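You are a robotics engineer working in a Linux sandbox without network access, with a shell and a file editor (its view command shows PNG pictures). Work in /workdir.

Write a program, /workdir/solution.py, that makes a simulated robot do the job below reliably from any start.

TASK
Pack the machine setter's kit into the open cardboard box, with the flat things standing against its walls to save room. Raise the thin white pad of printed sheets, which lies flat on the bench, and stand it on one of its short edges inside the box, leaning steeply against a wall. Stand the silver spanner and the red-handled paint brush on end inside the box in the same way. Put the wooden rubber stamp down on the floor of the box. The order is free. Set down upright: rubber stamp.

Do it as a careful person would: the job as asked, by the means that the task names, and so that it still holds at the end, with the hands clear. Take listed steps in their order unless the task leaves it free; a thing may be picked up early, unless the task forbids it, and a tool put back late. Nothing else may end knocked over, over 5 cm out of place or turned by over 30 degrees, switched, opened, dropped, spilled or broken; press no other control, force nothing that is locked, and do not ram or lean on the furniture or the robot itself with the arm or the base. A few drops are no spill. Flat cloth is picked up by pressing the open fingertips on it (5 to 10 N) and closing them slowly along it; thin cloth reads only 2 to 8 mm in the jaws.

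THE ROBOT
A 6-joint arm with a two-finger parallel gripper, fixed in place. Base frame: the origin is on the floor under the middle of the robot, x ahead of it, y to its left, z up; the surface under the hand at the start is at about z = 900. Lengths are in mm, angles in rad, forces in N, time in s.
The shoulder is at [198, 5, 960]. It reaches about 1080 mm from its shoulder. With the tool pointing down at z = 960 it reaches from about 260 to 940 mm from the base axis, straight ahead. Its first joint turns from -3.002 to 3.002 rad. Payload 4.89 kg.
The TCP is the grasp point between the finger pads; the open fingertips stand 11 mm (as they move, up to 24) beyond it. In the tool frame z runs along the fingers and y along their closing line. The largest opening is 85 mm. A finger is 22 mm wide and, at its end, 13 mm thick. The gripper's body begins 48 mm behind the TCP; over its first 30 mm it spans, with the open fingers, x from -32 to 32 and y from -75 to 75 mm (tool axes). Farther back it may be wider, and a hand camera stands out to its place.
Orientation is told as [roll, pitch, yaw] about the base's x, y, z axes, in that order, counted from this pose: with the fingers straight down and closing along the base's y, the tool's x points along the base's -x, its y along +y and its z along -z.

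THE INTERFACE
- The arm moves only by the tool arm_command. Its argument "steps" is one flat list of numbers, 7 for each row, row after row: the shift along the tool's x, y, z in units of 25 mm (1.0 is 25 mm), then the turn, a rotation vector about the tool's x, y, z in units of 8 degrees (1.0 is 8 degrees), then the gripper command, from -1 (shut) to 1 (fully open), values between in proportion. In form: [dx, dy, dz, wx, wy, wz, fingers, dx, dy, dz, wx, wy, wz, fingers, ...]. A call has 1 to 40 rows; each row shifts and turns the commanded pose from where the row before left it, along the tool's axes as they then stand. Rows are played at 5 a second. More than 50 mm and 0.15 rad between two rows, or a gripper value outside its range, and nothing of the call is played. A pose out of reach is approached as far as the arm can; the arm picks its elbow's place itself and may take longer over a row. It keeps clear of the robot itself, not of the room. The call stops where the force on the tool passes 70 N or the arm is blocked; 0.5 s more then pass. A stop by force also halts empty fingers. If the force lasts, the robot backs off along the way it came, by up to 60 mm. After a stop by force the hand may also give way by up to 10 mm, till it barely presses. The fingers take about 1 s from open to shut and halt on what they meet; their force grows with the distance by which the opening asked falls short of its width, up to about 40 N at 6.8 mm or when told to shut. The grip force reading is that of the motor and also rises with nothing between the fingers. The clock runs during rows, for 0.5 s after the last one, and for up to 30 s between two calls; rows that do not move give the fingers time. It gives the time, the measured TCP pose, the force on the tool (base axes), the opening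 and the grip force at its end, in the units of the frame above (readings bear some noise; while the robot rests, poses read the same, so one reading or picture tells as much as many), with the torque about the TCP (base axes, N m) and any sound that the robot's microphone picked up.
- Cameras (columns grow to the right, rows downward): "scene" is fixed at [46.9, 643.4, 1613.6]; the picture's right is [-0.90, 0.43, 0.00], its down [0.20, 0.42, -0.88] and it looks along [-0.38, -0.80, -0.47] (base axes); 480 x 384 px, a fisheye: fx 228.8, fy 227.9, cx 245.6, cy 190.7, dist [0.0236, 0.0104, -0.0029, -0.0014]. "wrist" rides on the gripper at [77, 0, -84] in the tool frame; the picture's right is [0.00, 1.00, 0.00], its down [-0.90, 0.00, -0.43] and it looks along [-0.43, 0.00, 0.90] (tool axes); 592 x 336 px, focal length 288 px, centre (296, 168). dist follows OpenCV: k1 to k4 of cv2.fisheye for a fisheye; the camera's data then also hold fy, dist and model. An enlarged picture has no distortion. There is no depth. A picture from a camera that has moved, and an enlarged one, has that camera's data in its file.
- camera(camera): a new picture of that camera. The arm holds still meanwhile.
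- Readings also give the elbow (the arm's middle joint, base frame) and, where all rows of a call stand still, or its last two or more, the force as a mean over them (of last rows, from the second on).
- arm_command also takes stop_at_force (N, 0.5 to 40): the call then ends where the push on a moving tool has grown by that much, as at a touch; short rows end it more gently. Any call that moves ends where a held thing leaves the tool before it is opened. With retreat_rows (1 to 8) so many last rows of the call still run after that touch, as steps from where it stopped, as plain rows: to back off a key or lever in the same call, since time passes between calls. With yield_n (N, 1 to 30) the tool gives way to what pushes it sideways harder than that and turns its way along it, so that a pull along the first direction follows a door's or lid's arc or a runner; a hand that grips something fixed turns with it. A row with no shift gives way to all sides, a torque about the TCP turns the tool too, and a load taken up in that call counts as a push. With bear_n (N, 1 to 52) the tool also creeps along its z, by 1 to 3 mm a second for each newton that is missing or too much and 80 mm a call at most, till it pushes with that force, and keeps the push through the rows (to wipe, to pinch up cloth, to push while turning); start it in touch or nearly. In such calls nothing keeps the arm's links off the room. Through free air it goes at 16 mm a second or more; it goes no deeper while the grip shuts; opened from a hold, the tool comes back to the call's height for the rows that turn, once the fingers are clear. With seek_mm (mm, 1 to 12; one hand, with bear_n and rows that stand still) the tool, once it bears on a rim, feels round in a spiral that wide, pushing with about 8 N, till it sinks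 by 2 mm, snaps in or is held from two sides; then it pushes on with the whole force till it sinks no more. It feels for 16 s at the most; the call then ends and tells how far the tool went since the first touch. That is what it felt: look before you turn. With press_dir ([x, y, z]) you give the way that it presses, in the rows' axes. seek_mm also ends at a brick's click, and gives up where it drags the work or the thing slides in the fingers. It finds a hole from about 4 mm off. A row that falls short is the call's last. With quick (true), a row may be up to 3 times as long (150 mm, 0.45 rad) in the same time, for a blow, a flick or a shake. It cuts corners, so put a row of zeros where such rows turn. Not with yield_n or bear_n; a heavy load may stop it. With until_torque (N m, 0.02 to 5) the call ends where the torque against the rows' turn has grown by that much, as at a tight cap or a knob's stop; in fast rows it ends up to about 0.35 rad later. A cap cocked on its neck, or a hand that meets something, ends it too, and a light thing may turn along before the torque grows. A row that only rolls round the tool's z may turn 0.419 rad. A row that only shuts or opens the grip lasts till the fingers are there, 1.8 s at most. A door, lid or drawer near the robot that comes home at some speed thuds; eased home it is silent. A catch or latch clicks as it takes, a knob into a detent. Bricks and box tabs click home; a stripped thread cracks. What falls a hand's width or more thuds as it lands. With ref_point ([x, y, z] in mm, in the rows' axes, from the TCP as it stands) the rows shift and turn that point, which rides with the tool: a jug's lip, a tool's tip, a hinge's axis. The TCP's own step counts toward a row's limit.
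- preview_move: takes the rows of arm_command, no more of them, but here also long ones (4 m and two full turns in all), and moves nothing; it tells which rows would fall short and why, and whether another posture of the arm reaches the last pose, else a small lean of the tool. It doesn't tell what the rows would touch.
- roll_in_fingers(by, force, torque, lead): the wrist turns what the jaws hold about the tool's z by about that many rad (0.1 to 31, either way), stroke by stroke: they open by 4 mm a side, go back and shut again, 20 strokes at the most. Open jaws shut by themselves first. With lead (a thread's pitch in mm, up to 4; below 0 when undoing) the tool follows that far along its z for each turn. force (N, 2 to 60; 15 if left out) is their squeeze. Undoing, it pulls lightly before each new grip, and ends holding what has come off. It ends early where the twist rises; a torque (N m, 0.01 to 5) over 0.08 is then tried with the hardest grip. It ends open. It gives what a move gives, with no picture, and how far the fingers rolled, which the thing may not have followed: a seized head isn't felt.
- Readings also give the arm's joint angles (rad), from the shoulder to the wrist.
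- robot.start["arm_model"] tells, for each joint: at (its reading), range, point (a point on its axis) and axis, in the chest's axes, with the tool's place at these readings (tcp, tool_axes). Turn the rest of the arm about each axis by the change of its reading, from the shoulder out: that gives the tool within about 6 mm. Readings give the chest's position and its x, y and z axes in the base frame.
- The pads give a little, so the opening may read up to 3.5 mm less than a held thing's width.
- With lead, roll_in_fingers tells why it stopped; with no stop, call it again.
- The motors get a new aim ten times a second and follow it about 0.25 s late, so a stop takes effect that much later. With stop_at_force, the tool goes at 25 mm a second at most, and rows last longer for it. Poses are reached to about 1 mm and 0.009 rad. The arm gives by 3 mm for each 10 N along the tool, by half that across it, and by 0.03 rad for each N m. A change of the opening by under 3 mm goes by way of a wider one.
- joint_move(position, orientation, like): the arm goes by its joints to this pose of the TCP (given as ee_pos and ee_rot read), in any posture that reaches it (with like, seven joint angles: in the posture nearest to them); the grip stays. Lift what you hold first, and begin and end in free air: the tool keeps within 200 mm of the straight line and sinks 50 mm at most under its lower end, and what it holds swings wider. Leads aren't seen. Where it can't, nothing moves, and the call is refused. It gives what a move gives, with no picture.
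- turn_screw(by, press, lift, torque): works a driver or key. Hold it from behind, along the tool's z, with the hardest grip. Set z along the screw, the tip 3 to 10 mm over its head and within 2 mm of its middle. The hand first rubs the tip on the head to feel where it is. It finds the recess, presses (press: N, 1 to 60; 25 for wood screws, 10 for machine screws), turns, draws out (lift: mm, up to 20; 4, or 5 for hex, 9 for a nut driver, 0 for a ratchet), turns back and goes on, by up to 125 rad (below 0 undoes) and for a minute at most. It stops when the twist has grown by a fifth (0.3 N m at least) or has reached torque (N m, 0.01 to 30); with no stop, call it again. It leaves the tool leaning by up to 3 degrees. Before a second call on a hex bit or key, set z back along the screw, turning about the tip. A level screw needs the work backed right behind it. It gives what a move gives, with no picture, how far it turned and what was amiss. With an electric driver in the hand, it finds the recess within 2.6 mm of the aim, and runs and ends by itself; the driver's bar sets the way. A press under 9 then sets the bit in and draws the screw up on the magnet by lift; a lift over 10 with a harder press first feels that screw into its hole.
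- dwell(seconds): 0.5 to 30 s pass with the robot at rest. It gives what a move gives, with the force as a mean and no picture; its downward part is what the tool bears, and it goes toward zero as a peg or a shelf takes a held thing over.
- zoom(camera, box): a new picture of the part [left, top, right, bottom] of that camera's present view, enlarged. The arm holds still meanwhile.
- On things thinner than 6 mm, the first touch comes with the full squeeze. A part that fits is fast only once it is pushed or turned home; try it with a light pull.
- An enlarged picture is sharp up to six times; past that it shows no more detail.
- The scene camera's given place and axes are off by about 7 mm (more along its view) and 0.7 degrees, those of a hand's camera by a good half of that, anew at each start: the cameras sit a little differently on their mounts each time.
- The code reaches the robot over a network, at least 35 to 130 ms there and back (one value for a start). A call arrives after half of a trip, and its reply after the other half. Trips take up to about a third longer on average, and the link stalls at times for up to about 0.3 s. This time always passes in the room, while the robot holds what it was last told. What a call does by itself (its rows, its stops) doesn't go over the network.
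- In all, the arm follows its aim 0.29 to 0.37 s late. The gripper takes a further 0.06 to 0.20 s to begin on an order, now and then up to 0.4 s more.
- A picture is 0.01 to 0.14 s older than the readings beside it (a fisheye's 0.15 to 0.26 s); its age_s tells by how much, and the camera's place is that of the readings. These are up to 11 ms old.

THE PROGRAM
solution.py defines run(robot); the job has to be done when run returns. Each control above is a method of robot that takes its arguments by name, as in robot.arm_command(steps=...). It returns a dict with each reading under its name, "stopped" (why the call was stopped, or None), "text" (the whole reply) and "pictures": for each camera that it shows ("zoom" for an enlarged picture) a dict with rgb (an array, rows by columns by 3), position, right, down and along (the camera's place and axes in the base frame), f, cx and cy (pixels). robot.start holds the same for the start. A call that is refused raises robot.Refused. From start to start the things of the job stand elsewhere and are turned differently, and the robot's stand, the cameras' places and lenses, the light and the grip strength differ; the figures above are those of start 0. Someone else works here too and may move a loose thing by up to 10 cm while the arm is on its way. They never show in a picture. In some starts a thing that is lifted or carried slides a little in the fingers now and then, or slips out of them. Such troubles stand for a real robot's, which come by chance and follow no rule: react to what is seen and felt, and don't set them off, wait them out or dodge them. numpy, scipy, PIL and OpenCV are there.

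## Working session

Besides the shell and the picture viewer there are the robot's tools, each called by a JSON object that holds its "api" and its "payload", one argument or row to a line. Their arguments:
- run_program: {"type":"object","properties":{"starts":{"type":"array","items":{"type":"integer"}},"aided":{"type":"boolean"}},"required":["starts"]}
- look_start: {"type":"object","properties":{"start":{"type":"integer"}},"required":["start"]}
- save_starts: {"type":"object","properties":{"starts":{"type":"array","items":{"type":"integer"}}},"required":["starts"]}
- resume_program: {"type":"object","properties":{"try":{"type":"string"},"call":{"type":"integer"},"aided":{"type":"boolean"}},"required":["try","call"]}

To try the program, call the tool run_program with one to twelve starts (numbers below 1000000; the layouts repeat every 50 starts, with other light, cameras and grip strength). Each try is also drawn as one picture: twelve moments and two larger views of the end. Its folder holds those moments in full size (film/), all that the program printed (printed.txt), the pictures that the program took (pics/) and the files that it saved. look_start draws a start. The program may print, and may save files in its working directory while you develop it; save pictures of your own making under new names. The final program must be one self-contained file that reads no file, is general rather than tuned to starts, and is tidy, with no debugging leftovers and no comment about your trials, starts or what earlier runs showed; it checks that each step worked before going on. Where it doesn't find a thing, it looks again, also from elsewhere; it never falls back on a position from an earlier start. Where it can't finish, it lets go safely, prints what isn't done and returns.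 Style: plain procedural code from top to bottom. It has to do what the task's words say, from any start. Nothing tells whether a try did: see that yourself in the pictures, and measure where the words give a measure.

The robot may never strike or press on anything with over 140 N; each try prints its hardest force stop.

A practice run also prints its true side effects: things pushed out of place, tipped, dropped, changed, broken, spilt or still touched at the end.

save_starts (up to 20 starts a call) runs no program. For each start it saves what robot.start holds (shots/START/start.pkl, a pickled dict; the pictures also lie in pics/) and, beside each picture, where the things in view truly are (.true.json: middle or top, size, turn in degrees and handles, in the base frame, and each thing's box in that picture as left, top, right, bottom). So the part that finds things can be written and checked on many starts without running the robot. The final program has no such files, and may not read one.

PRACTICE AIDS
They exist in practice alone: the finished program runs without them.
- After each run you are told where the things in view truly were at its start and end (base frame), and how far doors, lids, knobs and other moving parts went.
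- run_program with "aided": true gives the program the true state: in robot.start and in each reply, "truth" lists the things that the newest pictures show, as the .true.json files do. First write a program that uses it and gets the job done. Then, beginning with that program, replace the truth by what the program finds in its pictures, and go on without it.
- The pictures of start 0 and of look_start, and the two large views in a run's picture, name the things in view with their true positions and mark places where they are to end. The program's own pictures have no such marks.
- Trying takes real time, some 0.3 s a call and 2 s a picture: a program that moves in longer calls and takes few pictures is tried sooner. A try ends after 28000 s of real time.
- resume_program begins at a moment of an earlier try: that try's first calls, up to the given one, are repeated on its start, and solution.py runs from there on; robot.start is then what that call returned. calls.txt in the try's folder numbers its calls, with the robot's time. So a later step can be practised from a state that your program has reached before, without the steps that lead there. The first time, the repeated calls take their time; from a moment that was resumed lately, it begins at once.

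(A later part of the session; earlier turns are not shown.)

```bash
cd /workdir/src; sed -n 300,541p d_2plan.py
```

```text
    return [shifted(back, (150 if in_box(T) else 90) * EZ), back] + poses


def pad_grip(side, aside=0):
    return pose([-aside, 0, 73.5], np.column_stack([EZ, side * EX, side * EY]))


def plan_pinch(T, least):
    """The tool's way to pinch the pad's end, over the bench's edge or propped up in the box; or None."""
    boxed, plans = in_box(T), []
    if T[:3, 0] @ (-EZ if boxed else job.bench[:3, 0]) < 0:
        T = T @ pose([0, 0, 0], turn(EZ, np.pi))
    if boxed:
        dips = [dip for dip in np.arange(50, 91, 5) * DEG if -0.1 < dip + np.arcsin(T[2, 0]) < 0.82]
        choices = [(dip * 8 + abs(aside) / 10, dip, aside, 0, 170) for dip, aside in product(dips, (0, 20, -20, 36, -36))]
    else:
        choices = [(0, PINCH, 0, 90, 45), (5, PINCH, 0, 40, 45)]
    for side, (cost, dip, aside, inward, high) in product((1, -1), choices):
        way, grip = pinch_way(T, side, dip, aside), pad_grip(side, aside)
        lift = [shifted(way[-1], up * EZ + on * T[:3, 0]) for up, on in ((0, 0), (25, min(inward, 15)), (high, inward))]
        if not boxed or all(clear_of_walls(tool, PINCH_GAP, 2) for tool in way):
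            legs = [(way, PINCH_GAP, "pad", None, True), (lift, 6, "pad", None if boxed else grip, True)]
            plans.append((cost + bad_luck(way[2]), legs, SimpleNamespace(way=way, lift=lift, grip=grip)))
    return best_plan(plans, least)


def open_places(name, on_edge=False):
    """Poses for a thing along the front of the bench or over its edge, nearest first, with their cost."""
    T, z = job.things[name], SIZE[name][2] / 2
    alongs = np.arange(job.bench_ends[0] + 120, job.bench_ends[1] - 120, 35)
    if on_edge:
        goals = [(abs(yaw) / 4, flat_pose(26 * np.cos(yaw * DEG), along, z, (yaw + flip) * DEG))
                 for along, yaw, flip in product(alongs, (0, 15, -15, 25, -25), (0, 180))]
    else:
        goals = [(cost, flat_pose(depth, along, z, yaw)) for (depth, cost), along, yaw
                 in product(((100, 3), (150, 0), (200, 0)), alongs[::2], np.arange(12) * np.pi / 6)]
    goals = [(cost, job.bench @ goal) for cost, goal in goals]
    goals = [(cost + np.linalg.norm(goal[:3, 3] - T[:3, 3]) / 30 + 3 * abs(wrap(yaw_of(goal) - yaw_of(T))), goal)
             for cost, goal in goals if np.any(np.abs(within(job.box, goal[:3, 3])[:2]) > BOX_HALF + 90)]
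    return sorted(goals, key=lambda entry: entry[0])


def bench_room(name, poses):
    """For each of these poses of a thing, its distance from the box, the clutter and the rest of the kit."""
    balls = thing_balls(name)
    points = placed(poses, balls[:, :3])
    return (np.minimum(from_box(points), from_others(points, name)) - balls[:, 3]).min(-1)


def free_place(name, T):
    return bench_room(name, T[None])[0] > 25


def slides_freely(name, stations):
    room = bench_room(name, line(stations))
    return np.all(room >= np.minimum(room[0] - 1.5 + np.arange(len(room)), 12))


def best_slide(name, gap, pressing, ways, least):
    """Of these presses and these ways for a thing, the pair that leaves the hand most room; or None.

    The fingertips press a little behind the thing's middle line, so that they don't slip off it.
    """
    plans = []
    for (cost, press), way in product(pressing, ways):
        press = shifted(press, np.clip(-within(way[0], way[-1][:3, 3])[1] / 8, -3.5, 3.5) * EY)
        stations = list(line(way) @ press) + [shifted(way[-1] @ press, 130 * EZ)]
        plans.append((cost + 2 * len(way), [(stations, gap, name, None, True)], SimpleNamespace(gap=gap, press=press, way=way)))
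    return best_plan(plans, least)


def handy(name, T, least):
    """Whether a flat thing could be taken at T, even if it gets there a little off."""
    if name != "pad":
        return plan_grasp(name, T, least + 8, 5) is not None
    return all(plan_pinch(shifted(T, aside * least * job.bench[:3, 1]), least + 8) for aside in (0, 1.5, -1.5))


def plan_slide(name, least):
    """How to slide a thing, under two spread fingertips, to where it can be taken; or None."""
    T, pressing = job.things[name], free_presses(name, PRESS_GAP, least)
    for _, goal in open_places(name, name == "pad")[:260] if pressing else []:
        ways = [[T, goal]] + [[T, pose(T[:3, 3] + share * (goal[:3, 3] - T[:3, 3]), axes), goal]
                              for share, axes in ((0.6, T[:3, :3]), (0.0, goal[:3, :3]))]
        ways = [way for way in ways if slides_freely(name, way)]
        if ways and handy(name, goal, least):
            plan = best_slide(name, PRESS_GAP, pressing, ways, least)
            if plan is not None:
                return plan
    return None


def plan_nudge(name, least):
    """How to draw a thing out of a tight corner under the shut fingers; or None."""
    T, pressing = job.things[name], free_presses(name, SHUT, least)
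    goals = np.array([shifted(T, far * heading(angle)) for far, angle in product((30, 60, 100, 150), np.arange(16) * np.pi / 8)])
    goals = np.concatenate([[T], goals[on_bench(goals[:, :3, 3], 60)]])
    depth = within(job.bench, goals[:, :3, 3])[:, 0]
    worth = np.minimum(bench_room(name, goals), 70) - np.abs(depth - 120) / 4
    for k in np.argsort(-worth) if pressing else []:
        if worth[k] > worth[0] + 5 and slides_freely(name, [T, goals[k]]):
            plan = best_slide(name, SHUT, pressing, [[T, goals[k]]], least)
            if plan is not None:
                return plan
    return None


def fingertip_on(point, axes, low=1.0):
    """The pose with these axes in which the shut fingertips touch a point: low is 1 at their lowest corner, 0 midway."""
    return tool_at(point, low * np.array([-11, -6, 0]) * np.sign(np.round(axes[2], 2)) + tip_z(SHUT) * EZ, axes)


def plan_draw(name, least):
    """How to draw a thing that lies by a wall toward the middle of the box, under the shut fingers; or None."""
    T, balls = job.things[name], thing_balls(name)
    balls = moved_balls(T, np.delete(balls, (8, 9), 0) if name == "stamp" else balls[np.abs(balls[:, 1]) < 10][::2] * [1, 0, 1, 1])
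    covered = (np.linalg.norm(balls[:, None, :2] - balls[:, :2], axis=-1) < 14) & (balls[:, 2] > balls[:, None, 2] + 8)
    balls = balls[~(covered.any(1) & (name == "stamp")) & (balls[:, 2] < FLOOR_Z + 70)]
    inward = (job.box[:3, 3] - T[:3, 3]) * [1, 1, 0]
    angles = yaw_of(job.box) + np.arange(8) * np.pi / 4
    plans = []
    slants = [(0, 1), (10, 1), (18, 1), (28, 1)] + [(12, 0), (18, 0), (12, -0.7), (18, -0.7)] * (name != "stamp")
    for ball, (tilt, low), azimuth, spin in product(balls, slants, angles, angles):
        tipping, upright = np.cross(heading(azimuth), EZ), tool_axes(-EZ, heading(spin))
        start = fingertip_on(ball[:3] + ball[3] * EZ, turn(tipping, tilt * DEG) @ upright, low)
        if (tilt or azimuth == angles[0]) and clear_of_walls(start, SHUT, least):
            cost = tilt * (2 - low) / 5 + np.linalg.norm(ball[:2] - T[:2, 3]) / 6 + 5 * (ball[3] == KNOB_RADIUS) + bad_luck(start)
            for share, left in product((0.9, 0.7, 0.45), (1, 0.3)):
                end = fingertip_on(ball[:3] + ball[3] * EZ + share * inward, turn(tipping, left * tilt * DEG) @ upright, low)
                if clear_of_walls(end, SHUT, least):
                    legs = [([shifted(start, 225 * EZ), start, end, shifted(end, 225 * EZ)], SHUT, name, None, True)]
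                    plans.append((cost + 20 * (1 - share) + 2 * (1 - left), legs, [start, end]))
                    break
    return best_plan(sorted(plans, key=lambda plan: plan[0])[:250], least, 14)


def plan_prop(name, least):
    """How to push the foot of a thing that leans too flat toward its wall, with the shut fingers; or None."""
    T, length = job.things[name], SIZE[name][0]
    up = T[:3, 0] * np.sign(T[2, 0])
    if up[2] < np.sin(40 * DEG) or in_box(shifted(T, up * length / 2), -25):
        return None
    out, foot = unit(up * [1, 1, 0]), (T[:3, 3] - up * length / 2) * [1, 1, 0] + (FLOOR_Z + 2) * EZ
    push = min(length * (up @ out - np.sin(LEAN)), 32)
    plans = []
    angles = np.arange(12) * np.pi / 6
    for tilt, azimuth, spin, aside in product((6, 12, 19, 27, 35), angles, angles, (0, 7, -7)):
        axes = turn(turn(EZ, azimuth) @ out, tilt * DEG) @ tool_axes(-EZ, turn(EZ, spin) @ out)
        corners = block((-11, 11), (-13, 13), [tip_z(SHUT)]) @ axes.T
        touch = pose(foot - tip_z(SHUT) * axes[:, 2] * [1, 1, 0] - corners[:, 2].min() * EZ, axes)
        touch = shifted(touch, aside * np.cross(EZ, out) - out * (np.ptp(corners @ out) / 2 + 3))
        start, end = shifted(touch, -12 * out), shifted(touch, push * out)
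        if clear_of_walls(start, SHUT, least) and clear_of_walls(end, SHUT, least):
            legs = [([shifted(start, 225 * EZ), start], SHUT, None, None, True), ([start, end], SHUT, name, None, True)]
            plans.append((tilt / 5 + abs(aside) + bad_luck(start), legs, [start, end]))
    return best_plan(plans, least, 14)


def overhangs(T):
    """Whether the pad lies with one end far enough over the edge to be pinched."""
    slant = abs(T[:3, 0] @ job.bench[:3, 0])
    return slant > 0.85 and 8 < within(job.bench, T[:3, 3])[0] / slant < 34


def move_in_box(name):
    """What to do next with a thing that has fallen over in the box: (kind of move, its plan), or None."""
    T = job.things[name]
    for least in (9, 4, 0):
        if name != "stamp" and (plan := plan_prop(name, least - 4)) is not None:
            return "prop", plan
        if name == "pad":
            if T[2, 0] ** 2 > 0.04 > T[2, 1] ** 2 and (plan := plan_pinch(T, least)) is not None:
                return "pinch", plan
            continue
        if (grasp := plan_grasp(name, T, least)) is not None:
            return "take", grasp
        grasp = plan_grasp(name, T, least, for_box=False)
        if grasp is not None and (bad_luck(T @ grasp) == 0 or least == 0):
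            return "shift", grasp
        if not in_box(T, -88) and not stands_well(name, T) and (plan := plan_draw(name, least)) is not None:
            return "draw", plan
    return None


def move_on_bench(name):
    """What to do next with a thing on the bench: (kind of move, its plan), or None."""
    T = job.things[name]
    for least, dearest in ((10, 8), (4, np.inf), (-3, np.inf)) if box_has_room(name) else ():
        if name == "pad":
            if overhangs(T) and (plan := plan_pinch(T, least)) is not None:
                return "pinch", plan
        elif (grasp := plan_grasp(name, T, least, dearest)) is not None:
            return "take", grasp
        elif (grasp := plan_grasp(name, T, least, for_box=False)) is not None:
            if plan_set_down(name, np.linalg.inv(grasp)) is not None:
                return "shift", grasp
        if name in ("pad", "spanner") and (plan := plan_slide(name, least)) is not None:
            return "slide", plan
        if name != "stamp" and least < 10 and (plan := plan_nudge(name, least)) is not None:
            return "slide", plan
    return None


def next_move(name):
    job.fits = {}
    if name in SLANT and (plan := plan_pad(pad_grip(1), 4)) is not None:
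        job.pad_place = np.linalg.inv(job.box) @ plan.rest
    return move_in_box(name) if in_box(job.things[name]) else move_on_bench(name)


def plan_box_shift(name):
    """How to slide the box a little out of the arm's way to a thing: tool poses on its floor, or None."""
    box, things, plans = job.box, job.things, []
    walls = placed(box, outline("box", 3)[None, :, :] * [1, 1, 0] + np.reshape((10, 50, 100), (3, 1, 1)) * EZ).reshape(-1, 3)
    for by in [BOX_SHIFT * heading(yaw_of(job.bench) + angle) for angle in np.array([0, 45, -45, 90, -90]) * DEG]:
        job.things = {other: T for other, T in things.items() if not in_box(T)}
        if from_others(walls + by, None).min() > 8:
            job.box = shifted(box, by)
            grasp = plan_grasp(name, things[name], 3, for_box=False)
            job.box, job.things = box, things
            for spin in np.arange(4) * np.pi / 2 if grasp is not None else ():
                press = tool_at(box[:3, 3] + (FLOOR_Z - BENCH_Z) * EZ, tip_z(40) * EZ, tool_axes(-EZ, heading(yaw_of(box) + spin)))
                way = [shifted(press, 225 * EZ), press, shifted(press, by), shifted(press, by + 225 * EZ)]
                plans.append((detour(way[0]), [(way[:2], 40, None, None, True), (way[2:], 40, None, None, True)], way))
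    job.things = things
    return best_plan(plans)


def plan_unpack(name):
    """Which packed thing to take out again so that this one gets room, and how: (its name, grasp), or None."""
    things, packed = job.things, job.packed
    movable = [other for other in ORDER if other in packed - {"pad"}]
    for out in [out for count in (1, 2, 3) for out in combinations(movable, count)]:
        job.things = {other: T for other, T in things.items() if other not in out}
        job.packed, job.fits = packed - set(out), {}
        helps = move_in_box(name) is not None if in_box(things[name]) else box_has_room(name)
        job.things, job.packed = things, packed
        for other in out if helps else ():
            best = best_grasp(other, things[other], grasps(other, True), 3)
            if best is not None:
                return other, best[1]
    return None
```

```bash
cd /workdir/src; cat d_1know.py
```

```text
# ---------------------------------------------------------------- keeping track of the bench

def on_bench(points, margin=0.0):
    depth, along = np.moveaxis(within(job.bench, points)[..., :2], -1, 0)
    return (depth > margin) & (along > job.bench_ends[0] + margin) & (along < job.bench_ends[1] - margin)


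def map_clutter():
    """Keep of the surveyed points those that belong to neither the box nor the kit, as columns on the bench."""
    keep = from_box(job.points) > 6
    for name, T in job.things.items():
        balls = moved_balls(T, thing_balls(name))
        gaps, nearest = cKDTree(balls[:, :2]).query(job.points[:, :2])
        keep &= gaps - balls[nearest, 3] > 11
    job.points = job.points[keep]
    cells = np.unique(np.round(job.points / [4, 4, 8]), axis=0) * [4, 4, 8]
    columns = np.vstack([cells - drop * EZ for drop in range(0, 190, 8)])
    job.clutter = cKDTree(np.unique(columns[columns[:, 2] > BENCH_Z], axis=0))


def match_on_bench(name, views, middle, half, bonus=0.0):
    """The likeliest (likeness, pose) of a thing of the kit on the bench within `half` of the frame `middle`."""
    masks = [beside_box(view) for view in views]
    if name == "stamp":
        def allowed(point):
            return on_bench(point, -10) and np.all(np.abs(within(middle, point)[:2]) < np.add(half, 20))
        return match_stamp(views, masks, allowed)
    plane = flat_pose(*middle[:2, 3], BENCH_Z + FACE_Z[name], yaw_of(middle))
    sink = (SIZE[name][2] / 2 - FACE_Z[name]) * EZ
    found = [[(likeness, shifted(T, sink)) for likeness, T in match(looks_of(face), views, masks, plane, half, bonus)]
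             for face in (faces(name) if name == "pad" else [name])]
    if name == "spanner" and len(views) == 1:
        return likeliest(closer_look(views[0], [T for likeness, T in found[0] if likeness > 0.28]))
    return likeliest(best for best, *_ in found)


def spot(name, views, middle, half, bonus=0.0, doubt=1.0):
    """The pose of a thing on the bench, or None; with doubt under 1 a poorer likeness will do."""
    likeness, T = match_on_bench(name, views, middle, half, bonus)
    log("spot", name, likeness, T)
    return T if likeness > SURE[name] * doubt else None


def spot_in_box(name, views):
    """How likely a thing is in the box, on a scale where 1 is sure, and its pose there."""
    likeness, T = likeliest_in_box(name, views)
    log("deep", name, likeness, T, *views)
    return likeness / SURE_IN_BOX[name], T


def spot_box(views, middle, half):
    """The pose of the box, from its rim, within `half` of the frame `middle`; or None."""
    plane = flat_pose(*middle[:2, 3], RIM_Z, yaw_of(middle))
    likeness, T = match(looks_of("box"), views, [beside_held(view) for view in views], plane, half)[0]
    log("spot", "box", likeness, T)
    if likeness < SURE["box"]:
        return None
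    return flat_pose(*T[:2, 3], BENCH_Z, yaw_of(middle) + wrap(2 * (yaw_of(T) - yaw_of(middle))) / 2)


def whole_bench():
    return job.bench @ pose([260, job.bench_ends.mean(), 0]), (260, np.ptp(job.bench_ends) / 2)


def survey():
    """Find the bench, the box, the kit and the clutter."""
    job.gap = SHUT
    for azimuth in (0, 0.5, -0.5):
        views = [sweep_to(620 * heading(azimuth), -6 * DEG)]
        if views[0] is not None and find_bench(views):
            break
    else:
        raise Setback("the bench was not found")
    job.box = None
    for shift in (0, 45):
        views += survey_views(shift)
        calibrate(views)
        balance_white(views)
        for view in views:
            view.free = hand_free(view, SHUT)
        find_bench(views)
        job.box = spot_box(views, *whole_bench())
        if job.box is not None:
            break
    else:
        raise Setback("the box was not found")
    job.points = placed(job.bench, block(np.arange(20, BACK_DEPTH, 30), np.arange(*job.bench_ends, 30), [150]))
    map_clutter()
    map_bench(filled_in(views))


def filled_in(views):
    """These pictures, and more of the stretches of the bench that the sweep could not reach."""
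    for count, along in enumerate(np.arange(500, job.bench_ends[0] + 120, -80)):
        if min(abs(within(job.bench, view.pose[:3, 3])[1] - along) for view in views) > 55:
            try:
                views = views + [look_at(placed(job.bench, [[160 if count % 2 else 270, along, 0]])[0], 500, yaw_of(job.bench))]
            except Setback:
                continue
    return views


def map_bench(views):
    """Note where the kit lies on the bench, and what else stands there."""
    for name in sorted(set(SIZE) - boxed_things()):
        T = spot(name, views, *whole_bench())
        if T is not None:
            job.things[name] = T
    points = surface_points(views, [beside_box(view) for view in views], np.arange(BENCH_Z - 16, BENCH_Z + 180, 8))
    points = points[(points[:, 2] > BENCH_Z + 10) & on_bench(points, -12)]
    job.points = points[cKDTree(points).query(points, 14)[0][:, -1] < 9]
    map_clutter()


def fresh_views():
    """New pictures of the whole bench."""
    job.gap = SHUT
    look_at(placed(job.bench, [[150, 500, 0]])[0], 520)
    return filled_in(survey_views(job.dice.uniform(-45, 45)))


def look_at(target, height, square=None, aside=np.zeros(3)):
    """A picture of a point from about so high above it, if possible with the picture's top along `square`."""
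    inward = unit((ARM_BASE - target) * [1, 1, 0])
    plans = []
    for lower, nearer, top in product((0, 40, 80), (0, 35, 100, 200, 300), np.arange(12) * np.pi / 6):
        top = top + (0 if square is None else square)
        goal = camera_pose(target + aside + (height - lower) * EZ + nearer * inward, target, heading(top), 9 * DEG)
        Q = joints_for(goal[None])
        if Q is not None:
            askew = 0 if square is None else abs(np.sin(top - square))
            cost = lower / 10 + nearer / 8 + 7 * askew + 1.5 * np.linalg.norm(Q[0] - job.joints)
            plans.append((cost, [([goal], job.width, job.held, job.grip if job.held else None)], goal))
    goal = best_plan(plans, 15, 30)
    if goal is None:
        raise Setback("there is no place to look from")
    travel(goal)
    return snap()


def apart(a, b):
    """How far two poses differ, with a turn counted at 100 mm from its axis."""
    return np.linalg.norm(a[:3, 3] - b[:3, 3]) + 100 * Rotation.from_matrix(a[:3, :3].T @ b[:3, :3]).magnitude()


def find_box():
    """Look down into the box and bring its pose, and that of what is in it, up to date."""
    for height in (330, 330, 380, 380):
        view = look_at(job.box[:3, 3] + (RIM_Z - BENCH_Z) * EZ, height, yaw_of(job.box) + np.pi / 2)
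        box = spot_box([view], job.box, (150, 150))
        if box is not None:
            change, moved = box @ np.linalg.inv(job.box), apart(box, job.box)
            job.things.update({name: change @ T for name, T in job.things.items() if in_box(T)})
            job.box = box
            if moved < 25:
                return view
    raise Setback("the box was not found again")


def box_views():
    """Pictures of the inside of the box from over its four sides."""
    return [look_at(job.box[:3, 3] + 60 * EZ, 380, yaw_of(job.box) + np.pi / 2, job.box[:3, :3] @ [x, y, 0])
            for x, y in ((85, 0), (0, 65), (-85, 0), (0, -65))]


def stands_well(name, T):
    return in_box(T) and (T[2, 2] > 0.98 if name == "stamp" else abs(T[2, 0]) > np.sin(STEEP))


def record(name, T):
    """Note where a thing was seen, and whether it counts as packed; the stamp only does once it was set down."""
    job.things[name] = T
    job.lost.discard(name)
    if not stands_well(name, T):
        job.packed.discard(name)
    elif name != "stamp":
        job.packed.add(name)


def check_box():
    """Make sure that what has been packed still stands as it should; what has fallen shows well on the floor."""
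    job.gap = OPEN
    view, views = find_box(), None
    for name in [name for name in ORDER if name in job.packed]:
        likeness, T = seen_in_box(name, view)
        log("inbox", name, likeness, T)
        if likeness < SURE["packed"]:
            views = views or box_views()
            sureness, T = spot_in_box(name, views)
            if sureness < 1:
                continue
        record(name, T)


def look_round(name, place):
    """The pose of a thing on the bench round a place, or None; the camera keeps to the side away from the box."""
    place = flat_pose(*place[:2, 3], BENCH_Z, yaw_of(place))
    aside = unit(place[:3, 3] - job.box[:3, 3]) * job.dice.uniform(10, 70) * in_box(place, 150)
    return spot(name, [look_at(place[:3, 3], 420, aside=aside)], place, (220, 220))


def sightings(name):
    """Poses of a thing, or None, from one place to look after the other; a doubtful one comes last."""
    last, sureness = job.things.get(name), None
    if last is not None and not in_box(last):
        yield look_round(name, last)
    if last is not None and in_box(last, 200):
        check_box()
        sureness, boxed = spot_in_box(name, box_views())
        yield boxed if sureness > 1 else None
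    else:
        yield from sightings_on_bench(name)
    sides = [job.box @ pose([*(BOX_HALF + 70) * side, 0]) for side in ((1, 0), (0, 1), (-1, 0), (0, -1))]
    for side in sorted(sides, key=lambda side: np.linalg.norm(side[:3, 3] - job.things.get(name, job.bench)[:3, 3])):
        if on_bench(side[:3, 3], -40):
            yield look_round(name, side)
    if sureness is None:
        sureness, boxed = spot_in_box(name, box_views())
    else:
        yield from sightings_on_bench(name)
    yield boxed if sureness > 0.8 else None


def sightings_on_bench(name):
    guess = spot(name, fresh_views(), *whole_bench(), doubt=0.5)
    if guess is not None:
        yield look_round(name, guess)


def search(name):
    """Look for a thing round its last place, in the box and all over the bench."""
    new = name not in job.things
    job.lost.add(name)
    T = next((T for T in sightings(name) if T is not None), None)
    if T is None:
        raise Setback(f"the {name} was not found")
    record(name, T)
    if new:
        map_clutter()


def still_there(name, last):
    """Whether a thing is about at its last pose; if it looks the same both ways round, it is taken the old way."""
    T = job.things[name]
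    if name in ("pad", "stamp") and T[:3, 0] @ last[:3, 0] < 0 and T[2, 2] > 0.9:
        T = job.things[name] = T @ pose([0, 0, 0], turn(EZ, np.pi))
    return np.linalg.norm(T[:3, 3] - last[:3, 3]) < 12 and T[:3, 0] @ last[:3, 0] > (0.9 if name == "stamp" else 0.99)


def look_again(name):
    """Look at a thing from here, and from better places if it is not as expected; tells whether it is."""
    last = job.things[name]
    T = None if in_box(last) else spot(name, [snap()], last, (60, 60), 0.08)
    if T is not None:
        job.things[name] = T
    if T is None or not still_there(name, last):
        search(name)
    return still_there(name, last)
```

```bash
cd /workdir/src; cat b_pics.py c_hbox.py; cat ed.py st.py lg.sh dv.py t30.py
```

```text
# ---------------------------------------------------------------- pictures

def view_of(picture):
    """A picture of the hand camera with its pose as given and as calibrated."""
    given = pose(picture["position"], np.column_stack([picture["right"], picture["down"], picture["along"]]))
    lens = np.array([[picture["f"], 0, picture["cx"] - 0.5], [0, picture["f"], picture["cy"] - 0.5], [0, 0, 1]])
    view = SimpleNamespace(rgb=np.asarray(picture["rgb"], np.uint8), lens=lens, given=given, tool=job.tool,
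                           pose=given @ job.camera_fix)
    view.free = hand_free(view, job.width)
    return view


def snap():
    return view_of(job.robot.camera(camera="wrist")["pictures"]["wrist"])


def pixels(view, points):
    seen = within(view.pose, points) @ view.lens.T
    return seen[..., :2] / np.maximum(seen[..., 2:], 1e-3)


def rays(view, spots, camera=None):
    spots = np.concatenate([spots, np.ones_like(spots[..., :1])], -1)
    return unit(spots @ np.linalg.inv(view.lens).T @ (view.pose if camera is None else camera)[:3, :3].T)


def at_height(view, spots, z):
    way = rays(view, np.asarray(spots, float))
    return view.pose[:3, 3] + way * ((z - view.pose[2, 3]) / way[..., 2])[..., None]


def plane_map(view, plane):
    """The homography from (x, y) in the frame `plane` to pixels."""
    return view.lens @ (np.linalg.inv(view.pose) @ plane)[:3, [0, 1, 3]]


def sample(image, spots):
    """Values of an image at spots (x, y) given as rows or as a grid; zero outside it."""
    grid = np.asarray(spots, np.float32)
    values = cv2.remap(image, grid.reshape(-1, grid.shape[-2], 2), None, cv2.INTER_LINEAR)
    return values.reshape(grid.shape[:-1] + image.shape[2:])


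def blot(mask, view, points, value):
    """Fill the outline that a convex body has in the view."""
    points = points[within(view.pose, points)[:, 2] > 10]
    if len(points) > 2:
        hull = cv2.convexHull(pixels(view, points).astype(np.float32))
        cv2.fillConvexPoly(mask, np.round(hull * 8).astype(np.int32), value, cv2.LINE_8, 3)


def block(xs, ys, zs):
    return np.array(list(product(xs, ys, zs)), float)


def hand_free(view, gap):
    """Mask of the pixels that the hand does not hide."""
    free = np.ones(view.rgb.shape[:2], np.uint8)
    half, tip = gap / 2, tip_z(gap)
    slack = 2.0 if job.calibrated else 7.0
    parts = [((-11, 11), (half, half + 13), (tip - 42, tip)), ((-19, 19), (half - 2, half + 32), (tip - 66, tip - 41)),
             ((-11, 11), (52, 76), (-60, -32))]
    for side, (xs, ys, zs) in product((-1, 1), parts):
        corners = block(*(np.add(span, (-slack, slack)) for span in (xs, ys, zs))) * [1, side, 1]
        blot(free, view, placed(view.tool, corners), 0)
    return free


def blur(image, sigma):
    return cv2.GaussianBlur(image, (0, 0), sigma)


def log_colour(view):
    return np.log(view.rgb.astype(np.float32) + 20) - job.cast


def camera_pose(place, target, top, drop=0.0):
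    """The tool pose for a camera at `place` with its picture's top toward `top`, and the target
    seen `drop` rad above the picture's middle."""
    along = unit(target - place)
    right = unit(np.cross(along, top))
    axes = np.column_stack([right, np.cross(along, right), along]) @ turn(EX, -drop)
    return pose(place, axes) @ np.linalg.inv(CAMERA_MOUNT)


# ---------------------------------------------------------------- the survey

def sweep_to(spot, tilt):
    """Swing the camera high over a spot, looking `tilt` rad outward, and take a picture; None if it can't."""
    out = unit((spot - ARM_BASE) * [1, 1, 0])
    for z in np.arange(1430, 1300, -10):
        place = np.array([spot[0], spot[1], z])
        goal = camera_pose(place, place + out * np.tan(tilt) - EZ, turn(EZ, 12 * DEG) @ out)
        Q = joints_for(goal[None])
        if Q is not None:
            path = joint_path([job.joints, Q[0]])
            links, radii = link_balls(arm_frames(path)[1])
            room = (from_mast(links) - radii).min(1)
            if room.min() >= min(room[0], 6):
                play(path_poses(path, goal))
                return snap()
    return None


def edge_points(view):
    """Where the pale bench top meets the blue floor, on the plane of the top."""
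    colour = blur(view.rgb.astype(np.float32), 0.8)
    blue = (colour[..., 2] - colour[..., 0]) / (colour[..., 2] + colour[..., 0] + 10)
    floor = cv2.morphologyEx((blue > 0.27).astype(np.uint8), cv2.MORPH_OPEN, np.ones((5, 5)))
    shade = colour[..., 0]
    bright, dark = cv2.dilate(shade, np.ones((7, 7))), cv2.erode(shade, np.ones((7, 7)))
    pale = cv2.morphologyEx(((np.abs(blue) < 0.15) & (shade > 80)).astype(np.uint8), cv2.MORPH_OPEN, np.ones((7, 7)))
    near = (cv2.dilate(floor, np.ones((7, 7))) & cv2.dilate(pale, np.ones((7, 7))) & view.free) > 0
    level = np.where(near, shade - (bright + dark) / 2, np.nan)
    spots = []
    for step, a, b in (((1, 0), level[:, :-1], level[:, 1:]), ((0, 1), level[:-1], level[1:])):
        v, u = np.nonzero(a * b < 0)
        spots.append(np.column_stack([u, v]) + np.outer(a[v, u] / (a[v, u] - b[v, u]), step))
    return at_height(view, np.vstack(spots), BENCH_Z)


def find_bench(views):
    """Set the bench's frame: origin on its front edge, x into the bench, y along the edge."""
    points = np.vstack([edge_points(view) for view in views])[:, :2]
    most, bins = 0, np.arange(200, 650, 3)
    for angle in np.arange(-65, 65, 0.5) * DEG:
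        counts = np.convolve(np.histogram(points @ heading(angle)[:2], bins)[0], [1, 2, 1], "same")
        if counts.max() > most:
            most, edge = counts.max(), (angle, bins[counts.argmax()] + 1.5)
    if most < 150:
        return False
    for width in (6, 3, 2):
        on_edge = points[np.abs(points @ heading(edge[0])[:2] - edge[1]) < width]
        edge = least_squares(lambda e: on_edge @ heading(e[0])[:2] - e[1], edge, loss="soft_l1").x
    job.bench = pose(heading(edge[0]) * edge[1] + BENCH_Z * EZ, turn(EZ, edge[0]))
    job.bench_ends = np.percentile(on_edge @ job.bench[:2, 1], [0.5, 99.5])
    return True


def ray_miss(a, b, spots_a, spots_b, fix):
    """For matched spots of two views: by how many pixels their rays miss, and at what height."""
    camera_a, camera_b = a.given @ fix, b.given @ fix
    way_a, way_b = rays(a, spots_a, camera_a), rays(b, spots_b, camera_b)
    base, normal = camera_b[:3, 3] - camera_a[:3, 3], np.cross(way_a, way_b)
    sine = np.linalg.norm(normal, axis=1)
    far_a, far_b = ((np.cross(base, way) * normal).sum(1) / sine ** 2 for way in (way_b, way_a))
    return normal @ base / sine / np.hypot(far_a, far_b) * a.lens[0, 0], camera_a[2, 3] + far_a * way_a[:, 2]


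def calibrate(views):
    """Find how the camera really sits on the hand, from features that several views share."""
    sift = cv2.SIFT_create(1200, contrastThreshold=0.02, enable_precise_upscale=True)
    marks = [sift.detectAndCompute(cv2.cvtColor(view.rgb, cv2.COLOR_RGB2GRAY), view.free) for view in views]
    pairs = []
    for i, j in zip(*np.triu_indices(len(views), 1)):
        base = np.linalg.norm(views[i].given[:3, 3] - views[j].given[:3, 3])
        if not 60 < base < 600 or min(len(marks[i][0]), len(marks[j][0])) < 10:
            continue
        found = [m for m, n in cv2.BFMatcher().knnMatch(marks[i][1], marks[j][1], k=2) if m.distance < 0.8 * n.distance]
        if len(found) >= 5:
            spots_a = np.array([marks[i][0][m.queryIdx].pt for m in found])
            spots_b = np.array([marks[j][0][m.trainIdx].pt for m in found])
            miss, z = ray_miss(views[i], views[j], spots_a, spots_b, np.eye(4))
            sound = (np.abs(miss) < 8) & (z > 700) & (z < 1200)
            pairs.append((views[i], views[j], spots_a[sound], spots_b[sound]))

    def fix_of(x):
        return pose(x[:3], Rotation.from_rotvec(x[3:] * 0.002).as_matrix())

    def misses(x):
        return np.concatenate([ray_miss(*pair, fix_of(x))[0] for pair in pairs] + [0.08 * x])

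    x = np.zeros(6)
    for scale in (2.0, 0.7, 0.3):
        x = least_squares(misses, x, loss="cauchy", f_scale=scale).x
    job.camera_fix, job.calibrated = fix_of(x), True
    for view in views:
        view.pose = view.given @ job.camera_fix


def balance_white(views):
    """Find the camera's colour cast from the grey of the bench."""
    colours = np.vstack([np.log(view.rgb[::4, ::4].reshape(-1, 3) + 20.0) for view in views])
    tints = colours - colours.mean(1, keepdims=True)
    pale = (np.abs(tints).max(1) < 0.12) & (colours.min(1) > np.log(140)) & (colours.max(1) < np.log(255))
    job.cast = np.median(tints[pale], 0).astype(np.float32)


def surface_points(views, masks, heights):
    """Points on the edges of what the views show, by sweeping a level plane through these heights."""
    details = []
    for view, mask in zip(views, masks):
        grey = log_colour(view).mean(2)
        detail = blur(grey, 0.9) - blur(grey, 2.5)
        details.append(detail / np.sqrt(cv2.blur(detail ** 2, (7, 7)) + 1e-5) * mask)
    clouds = []
    for view, detail in zip(views, details):
        others = np.argsort([np.linalg.norm(other.pose[:3, 3] - view.pose[:3, 3]) for other in views])[1:5]
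        v, u = np.nonzero(detail ** 2 > 0.7)
        v, u = v[(u + v) % 2 == 0], u[(u + v) % 2 == 0]
        scores = np.zeros((len(heights), len(others), len(u)), np.float32)
        for (k, z), (n, other) in product(enumerate(heights), enumerate(others)):
            warp = plane_map(views[other], pose(z * EZ)) @ np.linalg.inv(plane_map(view, pose(z * EZ)))
            seen = cv2.warpPerspective(details[other], warp, detail.shape[::-1], flags=cv2.WARP_INVERSE_MAP | 1)
            unlike = cv2.subtract(seen, detail)
            scores[k, n] = 1 - cv2.blur(cv2.multiply(unlike, unlike), (7, 7))[v, u]
        scores = np.sort(scores, 1)[:, -2:].mean(1)
        level, best = scores.argmax(0), scores.max(0)
        rival = np.where(np.abs(np.arange(len(heights))[:, None] - level) > 2, scores, -1).max(0)
        sure = (best > 0.62) & (best - rival > 0.2) & (level > 0)
        clouds.append(at_height(view, np.column_stack([u, v])[sure], heights[level[sure]]))
    points = np.vstack(clouds)
    votes = sum((cKDTree(cloud).query(points, distance_upper_bound=7)[0] < 7).astype(int) for cloud in clouds)
    return points[votes >= 2]


def survey_views(shift=0.0):
    """Pictures from a zigzag above the bench, from its left end to its right."""
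    views = []
    for count, along in enumerate(np.arange(680, -640, -90) + shift):
        spot = placed(job.bench, [[240 if count % 2 else 130, along, 0]])[0] - ARM_BASE
        spot *= min(1, (790 if count % 2 else 700) / np.hypot(*spot[:2]))
        views.append(sweep_to(spot + ARM_BASE, (4 if count % 2 else -7) * DEG))
    return [view for view in views if view]


def in_box(T, margin=0.0):
    return np.all(np.abs(within(job.box, T[:3, 3])[:2]) < BOX_HALF + margin)


def boxed_things():
    return {name for name, T in job.things.items() if in_box(T)}


def resting_in_box(balls, numbers):
    """Poses in which a body rests within the box's walls, for rows of x, y, yaw, pitch, roll and lift."""
    x, y, yaw, pitch, roll, lift = numbers.T
    axes = turn(EZ, yaw) @ turn(EY, pitch) @ turn(EX, roll)
    points = balls[:, :3] @ np.swapaxes(axes, 1, 2)
    low, high = (points - balls[:, 3:]).min(1), (points + balls[:, 3:]).max(1)
    slack = BOX_HALF + np.maximum(high[:, 2:] - low[:, 2:] - 190, 0) / 2 + 3
    place = np.clip(np.column_stack([x, y]), -slack - low[:, :2], slack - high[:, :2])
    return job.box @ pose(np.column_stack([place, FLOOR_Z - BENCH_Z - low[:, 2] + np.maximum(lift, 0)]), axes)


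def into_box(view, but):
    """Mask of the pixels that show the inside of the box, without its creases and all known things but one."""
    corners = block(*np.outer(BOX_HALF + 1, (-1, 1)), (FLOOR_Z - BENCH_Z, RIM_Z - BENCH_Z))
    mask = np.zeros_like(view.free)
    blot(mask, view, placed(job.box, corners), 1)
    spots = np.int32(pixels(view, placed(job.box, corners)))
    for a, b in zip(*np.nonzero((corners[:, None] != corners).sum(2) == 1)):
        cv2.line(mask, spots[a], spots[b], 0, 9)
    for name in boxed_things() - job.lost - {but}:
        balls = moved_balls(job.things[name], thing_balls(name))
        radii = (balls[:, 3] + 7) * view.lens[0, 0] / within(view.pose, balls[:, :3])[:, 2]
        for spot, radius in zip(pixels(view, balls[:, :3]), radii):
            cv2.circle(mask, np.int32(spot), int(radius), 0, -1)
    return mask * view.free


def unpropped(balls, poses):
    """A cost for standing steeply without leaning on a wall, unless a thing stands plumb."""
    points = placed(np.linalg.inv(job.box) @ poses, balls[:, :3])
    upper = points[..., 2] > points[..., 2].mean(1, keepdims=True)
    free = np.where(upper, (BOX_HALF - np.abs(points[..., :2])).min(-1) - balls[:, 3], 50).min(1)
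    slack = np.minimum(free - 3, 300 * np.abs(poses[:, 2, 2]) + 5)
    return 0.005 * np.clip(slack, 0, 25) * ramp(poses[:, 2, 3] - FLOOR_Z, 52, 65)


def box_looks(face, rest):
    """A thing's close looks, and how its colour differs from the cardboard."""
    name = face.split()[0]
    if name == "stamp":
        cues = [("warm", 0.4 / 14, [point * [1, 1, 0]], point[2]) for point in thing_balls(name)[[*range(11), 10, 10, 10], :3] @ rest.T]
    elif name == "brush":
        cues = [("red", 0.15, block(range(-95, 6, 10), [0], [0]), 0)]
    else:
        body = block(range(-66, 67, 6), [0], [0]) if name == "spanner" else block(range(-60, 61, 20), range(-40, 41, 20), [0])
        cues = [("pale", 0.4, body, 2), ("pale", -0.3, outline(name, 8), 2)]
    return np.vstack([close_looks(face, rest), probe_rows(cues)])


def match_in_box(face, views, rest):
    """The likeliest (likeness, pose) of a thing anywhere in the box: many guesses, bred on ever sharper maps."""
    name = face.split()[0]
    maps = [close_maps(view, into_box(view, name), True) for view in views]
    looks, balls = box_looks(face, rest), thing_balls(name)
    balls = moved_balls(pose([0, 0, 0], rest), balls) if name == "stamp" else balls[np.abs(balls[:, 0]) > 0.7 * balls[-1, 0]]

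    def likeness(probes, hazy, poses):
        total = -unpropped(balls, poses)
        for view, layers in zip(views, hazy):
            ray = np.einsum("ni,nij->nj", view.pose[:3, 3] - poses[:, :3, 3], poses[:, :3, :3])
            broadside = np.interp(np.abs(unit(ray[:, 1:])[:, 1]), [0, 0.6], [0.3, 1])
            total = total + close_likeness(probes, view, layers, poses) * broadside / len(views)
        return total

    free = np.array([1, 1, 1] + [name != "stamp"] * 3)
    steps = np.array([1, 1, 0.015, 0.015, 0.04, 0.6])
    guesses = job.dice.uniform(-1, 1, (10000 if name == "stamp" else 100000, 6)) * [*BOX_HALF, np.pi, 1.57, 1.57, 0] * free
    guesses[:, 3:5] *= job.dice.uniform(size=(len(guesses), 2)) < [0.7, 0.4]
    for haze, every, kept in ((5, 8, 1500), (4, 6, 800), (3, 4, 400), (2, 1, 200), (1.5, 1, 100), (1, 1, 40), (0.6, 1, 10)):
        hazy = [blur(layers, haze) for layers in maps]
        probes = looks[::every] if every == 1 else looks[(looks[:, 4] > 0) | (looks[:, 3] < 4)][::every]
        scores = np.concatenate([likeness(probes, hazy, resting_in_box(balls, part))
                                 for part in np.array_split(guesses, len(guesses) // 1000 + 1)])
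        best = guesses[np.argsort(-scores)]
        best = best[np.sort(np.unique(np.round(best / (2 * haze * steps)), axis=0, return_index=True)[1])[:kept]]
        guesses = np.vstack([best] + [best + job.dice.normal(0, haze * steps, best.shape) * free for _ in range(6000 // kept)])
    return scores.max(), resting_in_box(balls, best[:1])[0] @ pose([0, 0, 0], rest)


def likeliest_in_box(name, views):
    rests = [rest[:3, :3] for rest in STAMP_RESTS] if name == "stamp" else [np.eye(3)]
    kinds = product(faces(name) if name == "spanner" else [name], rests)
    return likeliest(match_in_box(face, views, rest) for face, rest in kinds)
def edit(f,*pairs):
    s=open('/workdir/src/'+f).read()
    for a,b in pairs:
        if isinstance(a,tuple): a=s[s.index(a[0]):s.index(a[1],s.index(a[0]))] if a[1] else s[s.index(a[0]):]
        assert s.count(a)==1,(f,s.count(a),a)
        s=s.replace(a,b)
    open('/workdir/src/'+f,'w').write(s)
import sys,glob,re
for a in sys.argv[1:]:
  for f in sorted(glob.glob(f'/workdir/runs/{a}*/log.txt'),key=lambda f:(f[14:17],int(re.search(r'start(\d+)',f)[1]))):
    L=open(f).read().splitlines(); out=[]
    for l in L:
        l=l.strip(); w=l.split()
        if len(w)<2: continue
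        if 'STOP' in l and 'held None' in l and 'left the tool' in l: continue
        if 'STOP' in l or 'SLIP' in l or 'setback' in l or 'CRASH' in l: out.append(re.sub(r'stopped in row \d+: |; the commanded pose is now the measured one \[\]','',l)[:170])
        elif w[1]=='floor' and (w[2]!='True' or abs(float(w[3]))>7): out.append(l)
        elif w[1]=='touch' and abs(float(w[2]))>2: out.append(l)
        elif w[1]=='shut' and abs(float(w[2])-float(w[3]))>4: out.append(l)
        elif w[1]=='rim' and min([float(x) for x in re.findall(r'-?[\d.]+',l.split('rim')[1])] or [0])<50: out.append(l)
        elif w[1]=='inbox' and float(w[3])<0.4: out.append(l)
        elif w[1]=='grip' and (float(re.search(r'\] ([\d.]+)',l)[1])>9 or float(w[2])<0.35): out.append(l)
        elif w[1]=='spot' and (m:=re.search(r'err \[\s*(\S+)\s+(\S+?)\s*\] (\S+)',l)) and (max(abs(float(m[1])),abs(float(m[2])))>8 or (abs(float(m[3]))>8 and w[2] not in('stamp','pad'))) and float(w[3])>0.4 or w[1]=='spot' and float(w[3])<0.55: out.append(l)
    moves=' '.join(l.split()[2][:2]+':'+l.split()[3][:2] for l in L if ' move ' in l)
    print(f.split('/')[3],L[-1].split()[0],moves,re.sub(r"[{}'(),\[\]]|\.0",'',L[-1].split('TRUE')[1]))
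    for o in out: print('    ',o)
# lg.sh run from to
awk -v a=$2 -v b=$3 '$1>=a && $1<=b' /workdir/runs/*$1/log.txt | grep -v -E "OTHER|spot box|held None| rim | inbox [a-z]+ (0\.[4-9]|1\.)| held [a-z]+$" | sed -E 's/(pic[0-9]+ ){3}//; s/stopped in row [0-9]+: //; s/; the commanded pose is now the measured one//; s/ +/ /g; s/\.[0-9]+ /  /;s/  / /' | cut -c1-${4:-130}
import sys,pickle,time
sys.path.insert(0,'/workdir/src')
import numpy as np, cv2
NAMES={"pad of moulding recipe sheets":"pad","open cardboard box":"box","carton":"floor","spanner":"spanner","paint brush":"brush","rubber stamp":"stamp"}
def load(n,job):
    d=pickle.load(open(f'/workdir/data/cal{n}.pkl','rb'))
    job.__dict__.update(camera_fix=d['fix'],calibrated=True,things={},bench=d['bench'],bench_ends=d['ends'],width=0,held=None)
    import lib; lib.balance_white(d['views'])
    tr={}
    for v in d['views']:
        for t in v.truth or []:
            if t['name'] in NAMES: tr[NAMES[t['name']]]=t
    return d['views'],d['pts'],tr
def why(Q,gap,name=None,grip=None,touching=False):
    import lib as L
    if Q is None: return 'unreachable'
    poses,corners=L.arm_frames(Q); links,lr=L.link_balls(corners)
    hand,tips=L.hand_balls(gap),L.finger_balls(gap)
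    if grip is not None: tips=np.vstack([tips,L.moved_balls(grip,L.thing_balls(name))])
    balls=np.vstack([tips,hand]); points=np.concatenate([L.placed(poses,balls[:,:3]),links],1)
    radii=np.concatenate([balls[:,3],lr]); out=[]
    for k,f in (('bench',L.from_bench(points)),('box',L.from_box(points)),('mast',L.from_mast(points)),('other',L.from_others(points,name))):
        f=f-radii
        if touching and k in('bench','box'): f[:,:len(tips)]=np.inf
        i,j=np.unravel_index(f.argmin(),f.shape)
        out.append((f[i,j],f"{k} {f[i,j]:.0f} row {i}/{len(Q)} {balls[j].round() if j<len(balls) else 'link%d'%(j-len(balls))} at {L.within(L.job.bench,points[i,j]).round()}"))
    return min(out)[1]+f' total {L.room_at(Q,gap,name,grip,touching).min():.0f}'
def state(r,n):
    import lib as L, glob
    f=sorted(glob.glob(f'/workdir/runs/*{r}/state{n}.pkl'))[-1]; L.job.__dict__.update(pickle.load(open(f,'rb'))); L.job.packed=set(L.job.packed); L.job.__dict__.setdefault('failed',[]); L.job.fits={}; L.job.__dict__.setdefault('pad_place',None)
def setup(n):
    import lib as L; job=L.job
    views,pts,tr=load(n,job)
    t=tr.get('floor') or tr['box']; c=t.get('centre',t.get('top')); job.box=L.flat_pose(c[0],c[1],900,np.radians(t['yaw']))
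    job.things={k:L.flat_pose(*tr[k]['centre'],np.radians(tr[k]['yaw'])) for k in L.SIZE}; job.packed=set(); job.failed=[]; job.pad_place=None; job.lost=set(); job.fits={}
    points=pts[(pts[:,2]>910)&L.on_bench(pts,-12)]; job.points=points[L.cKDTree(points).query(points,14)[0][:,-1]<9]
    job.points=job.points[(L.from_box(job.points)>25)&(np.abs(L.within(job.box,job.points)[:,:2])>L.BOX_HALF).any(1)]
    L.map_clutter()
    return views,tr
def dump(r):
    import glob
    f=sorted(glob.glob(f'/workdir/runs/{r}/dump.pkl')+glob.glob(f'/workdir/runs/*_start{r}/dump.pkl'))[-1]
    d=pickle.load(open(f,'rb'))
    for v in d['views']:
        if v.rgb.ndim<3: v.rgb=cv2.imdecode(v.rgb,1); v.free=cv2.imdecode(v.free,0)
    return d
from dv import *
from lib import *
r,n,name=sys.argv[1:4]
state(r,n); job.failed=job.failed
T=job.things[name]; print('thing',within(job.box,T[:3,3]).round(),(job.box[:3,:3].T@T[:3,:3]).round(2).T.tolist(),job.packed)
t0=time.time(); m=next_move(name); print(m and m[0],time.time()-t0)
if m and m[0] in('shift','take'):
    tool=T@m[1]; gap=open_for(name,m[1],in_box(T)); print(within(job.box,tool[:3,3]).round(),(job.box[:3,:3].T@tool[:3,:3]).round(2).T.tolist(),gap)
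    print(why(joints_for(line([tool,shifted(tool,225*EZ)])),gap,name,None,True),'fingers',(from_box(placed(tool,finger_balls(gap)[:,:3]))-7).min())
if m and m[0]=='draw':
    tool=m[1][0]; print(within(job.box,tool[:3,3]).round(),(job.box[:3,:3].T@tool[:3,:3]).round(2).T.tolist())
    print(why(joints_for(line([tool,shifted(tool,225*EZ)])),0,name,None,True))
if m is None:
    t0=time.time(); u=plan_unpack(name); print('unpack',u and u[0],time.time()-t0)
```

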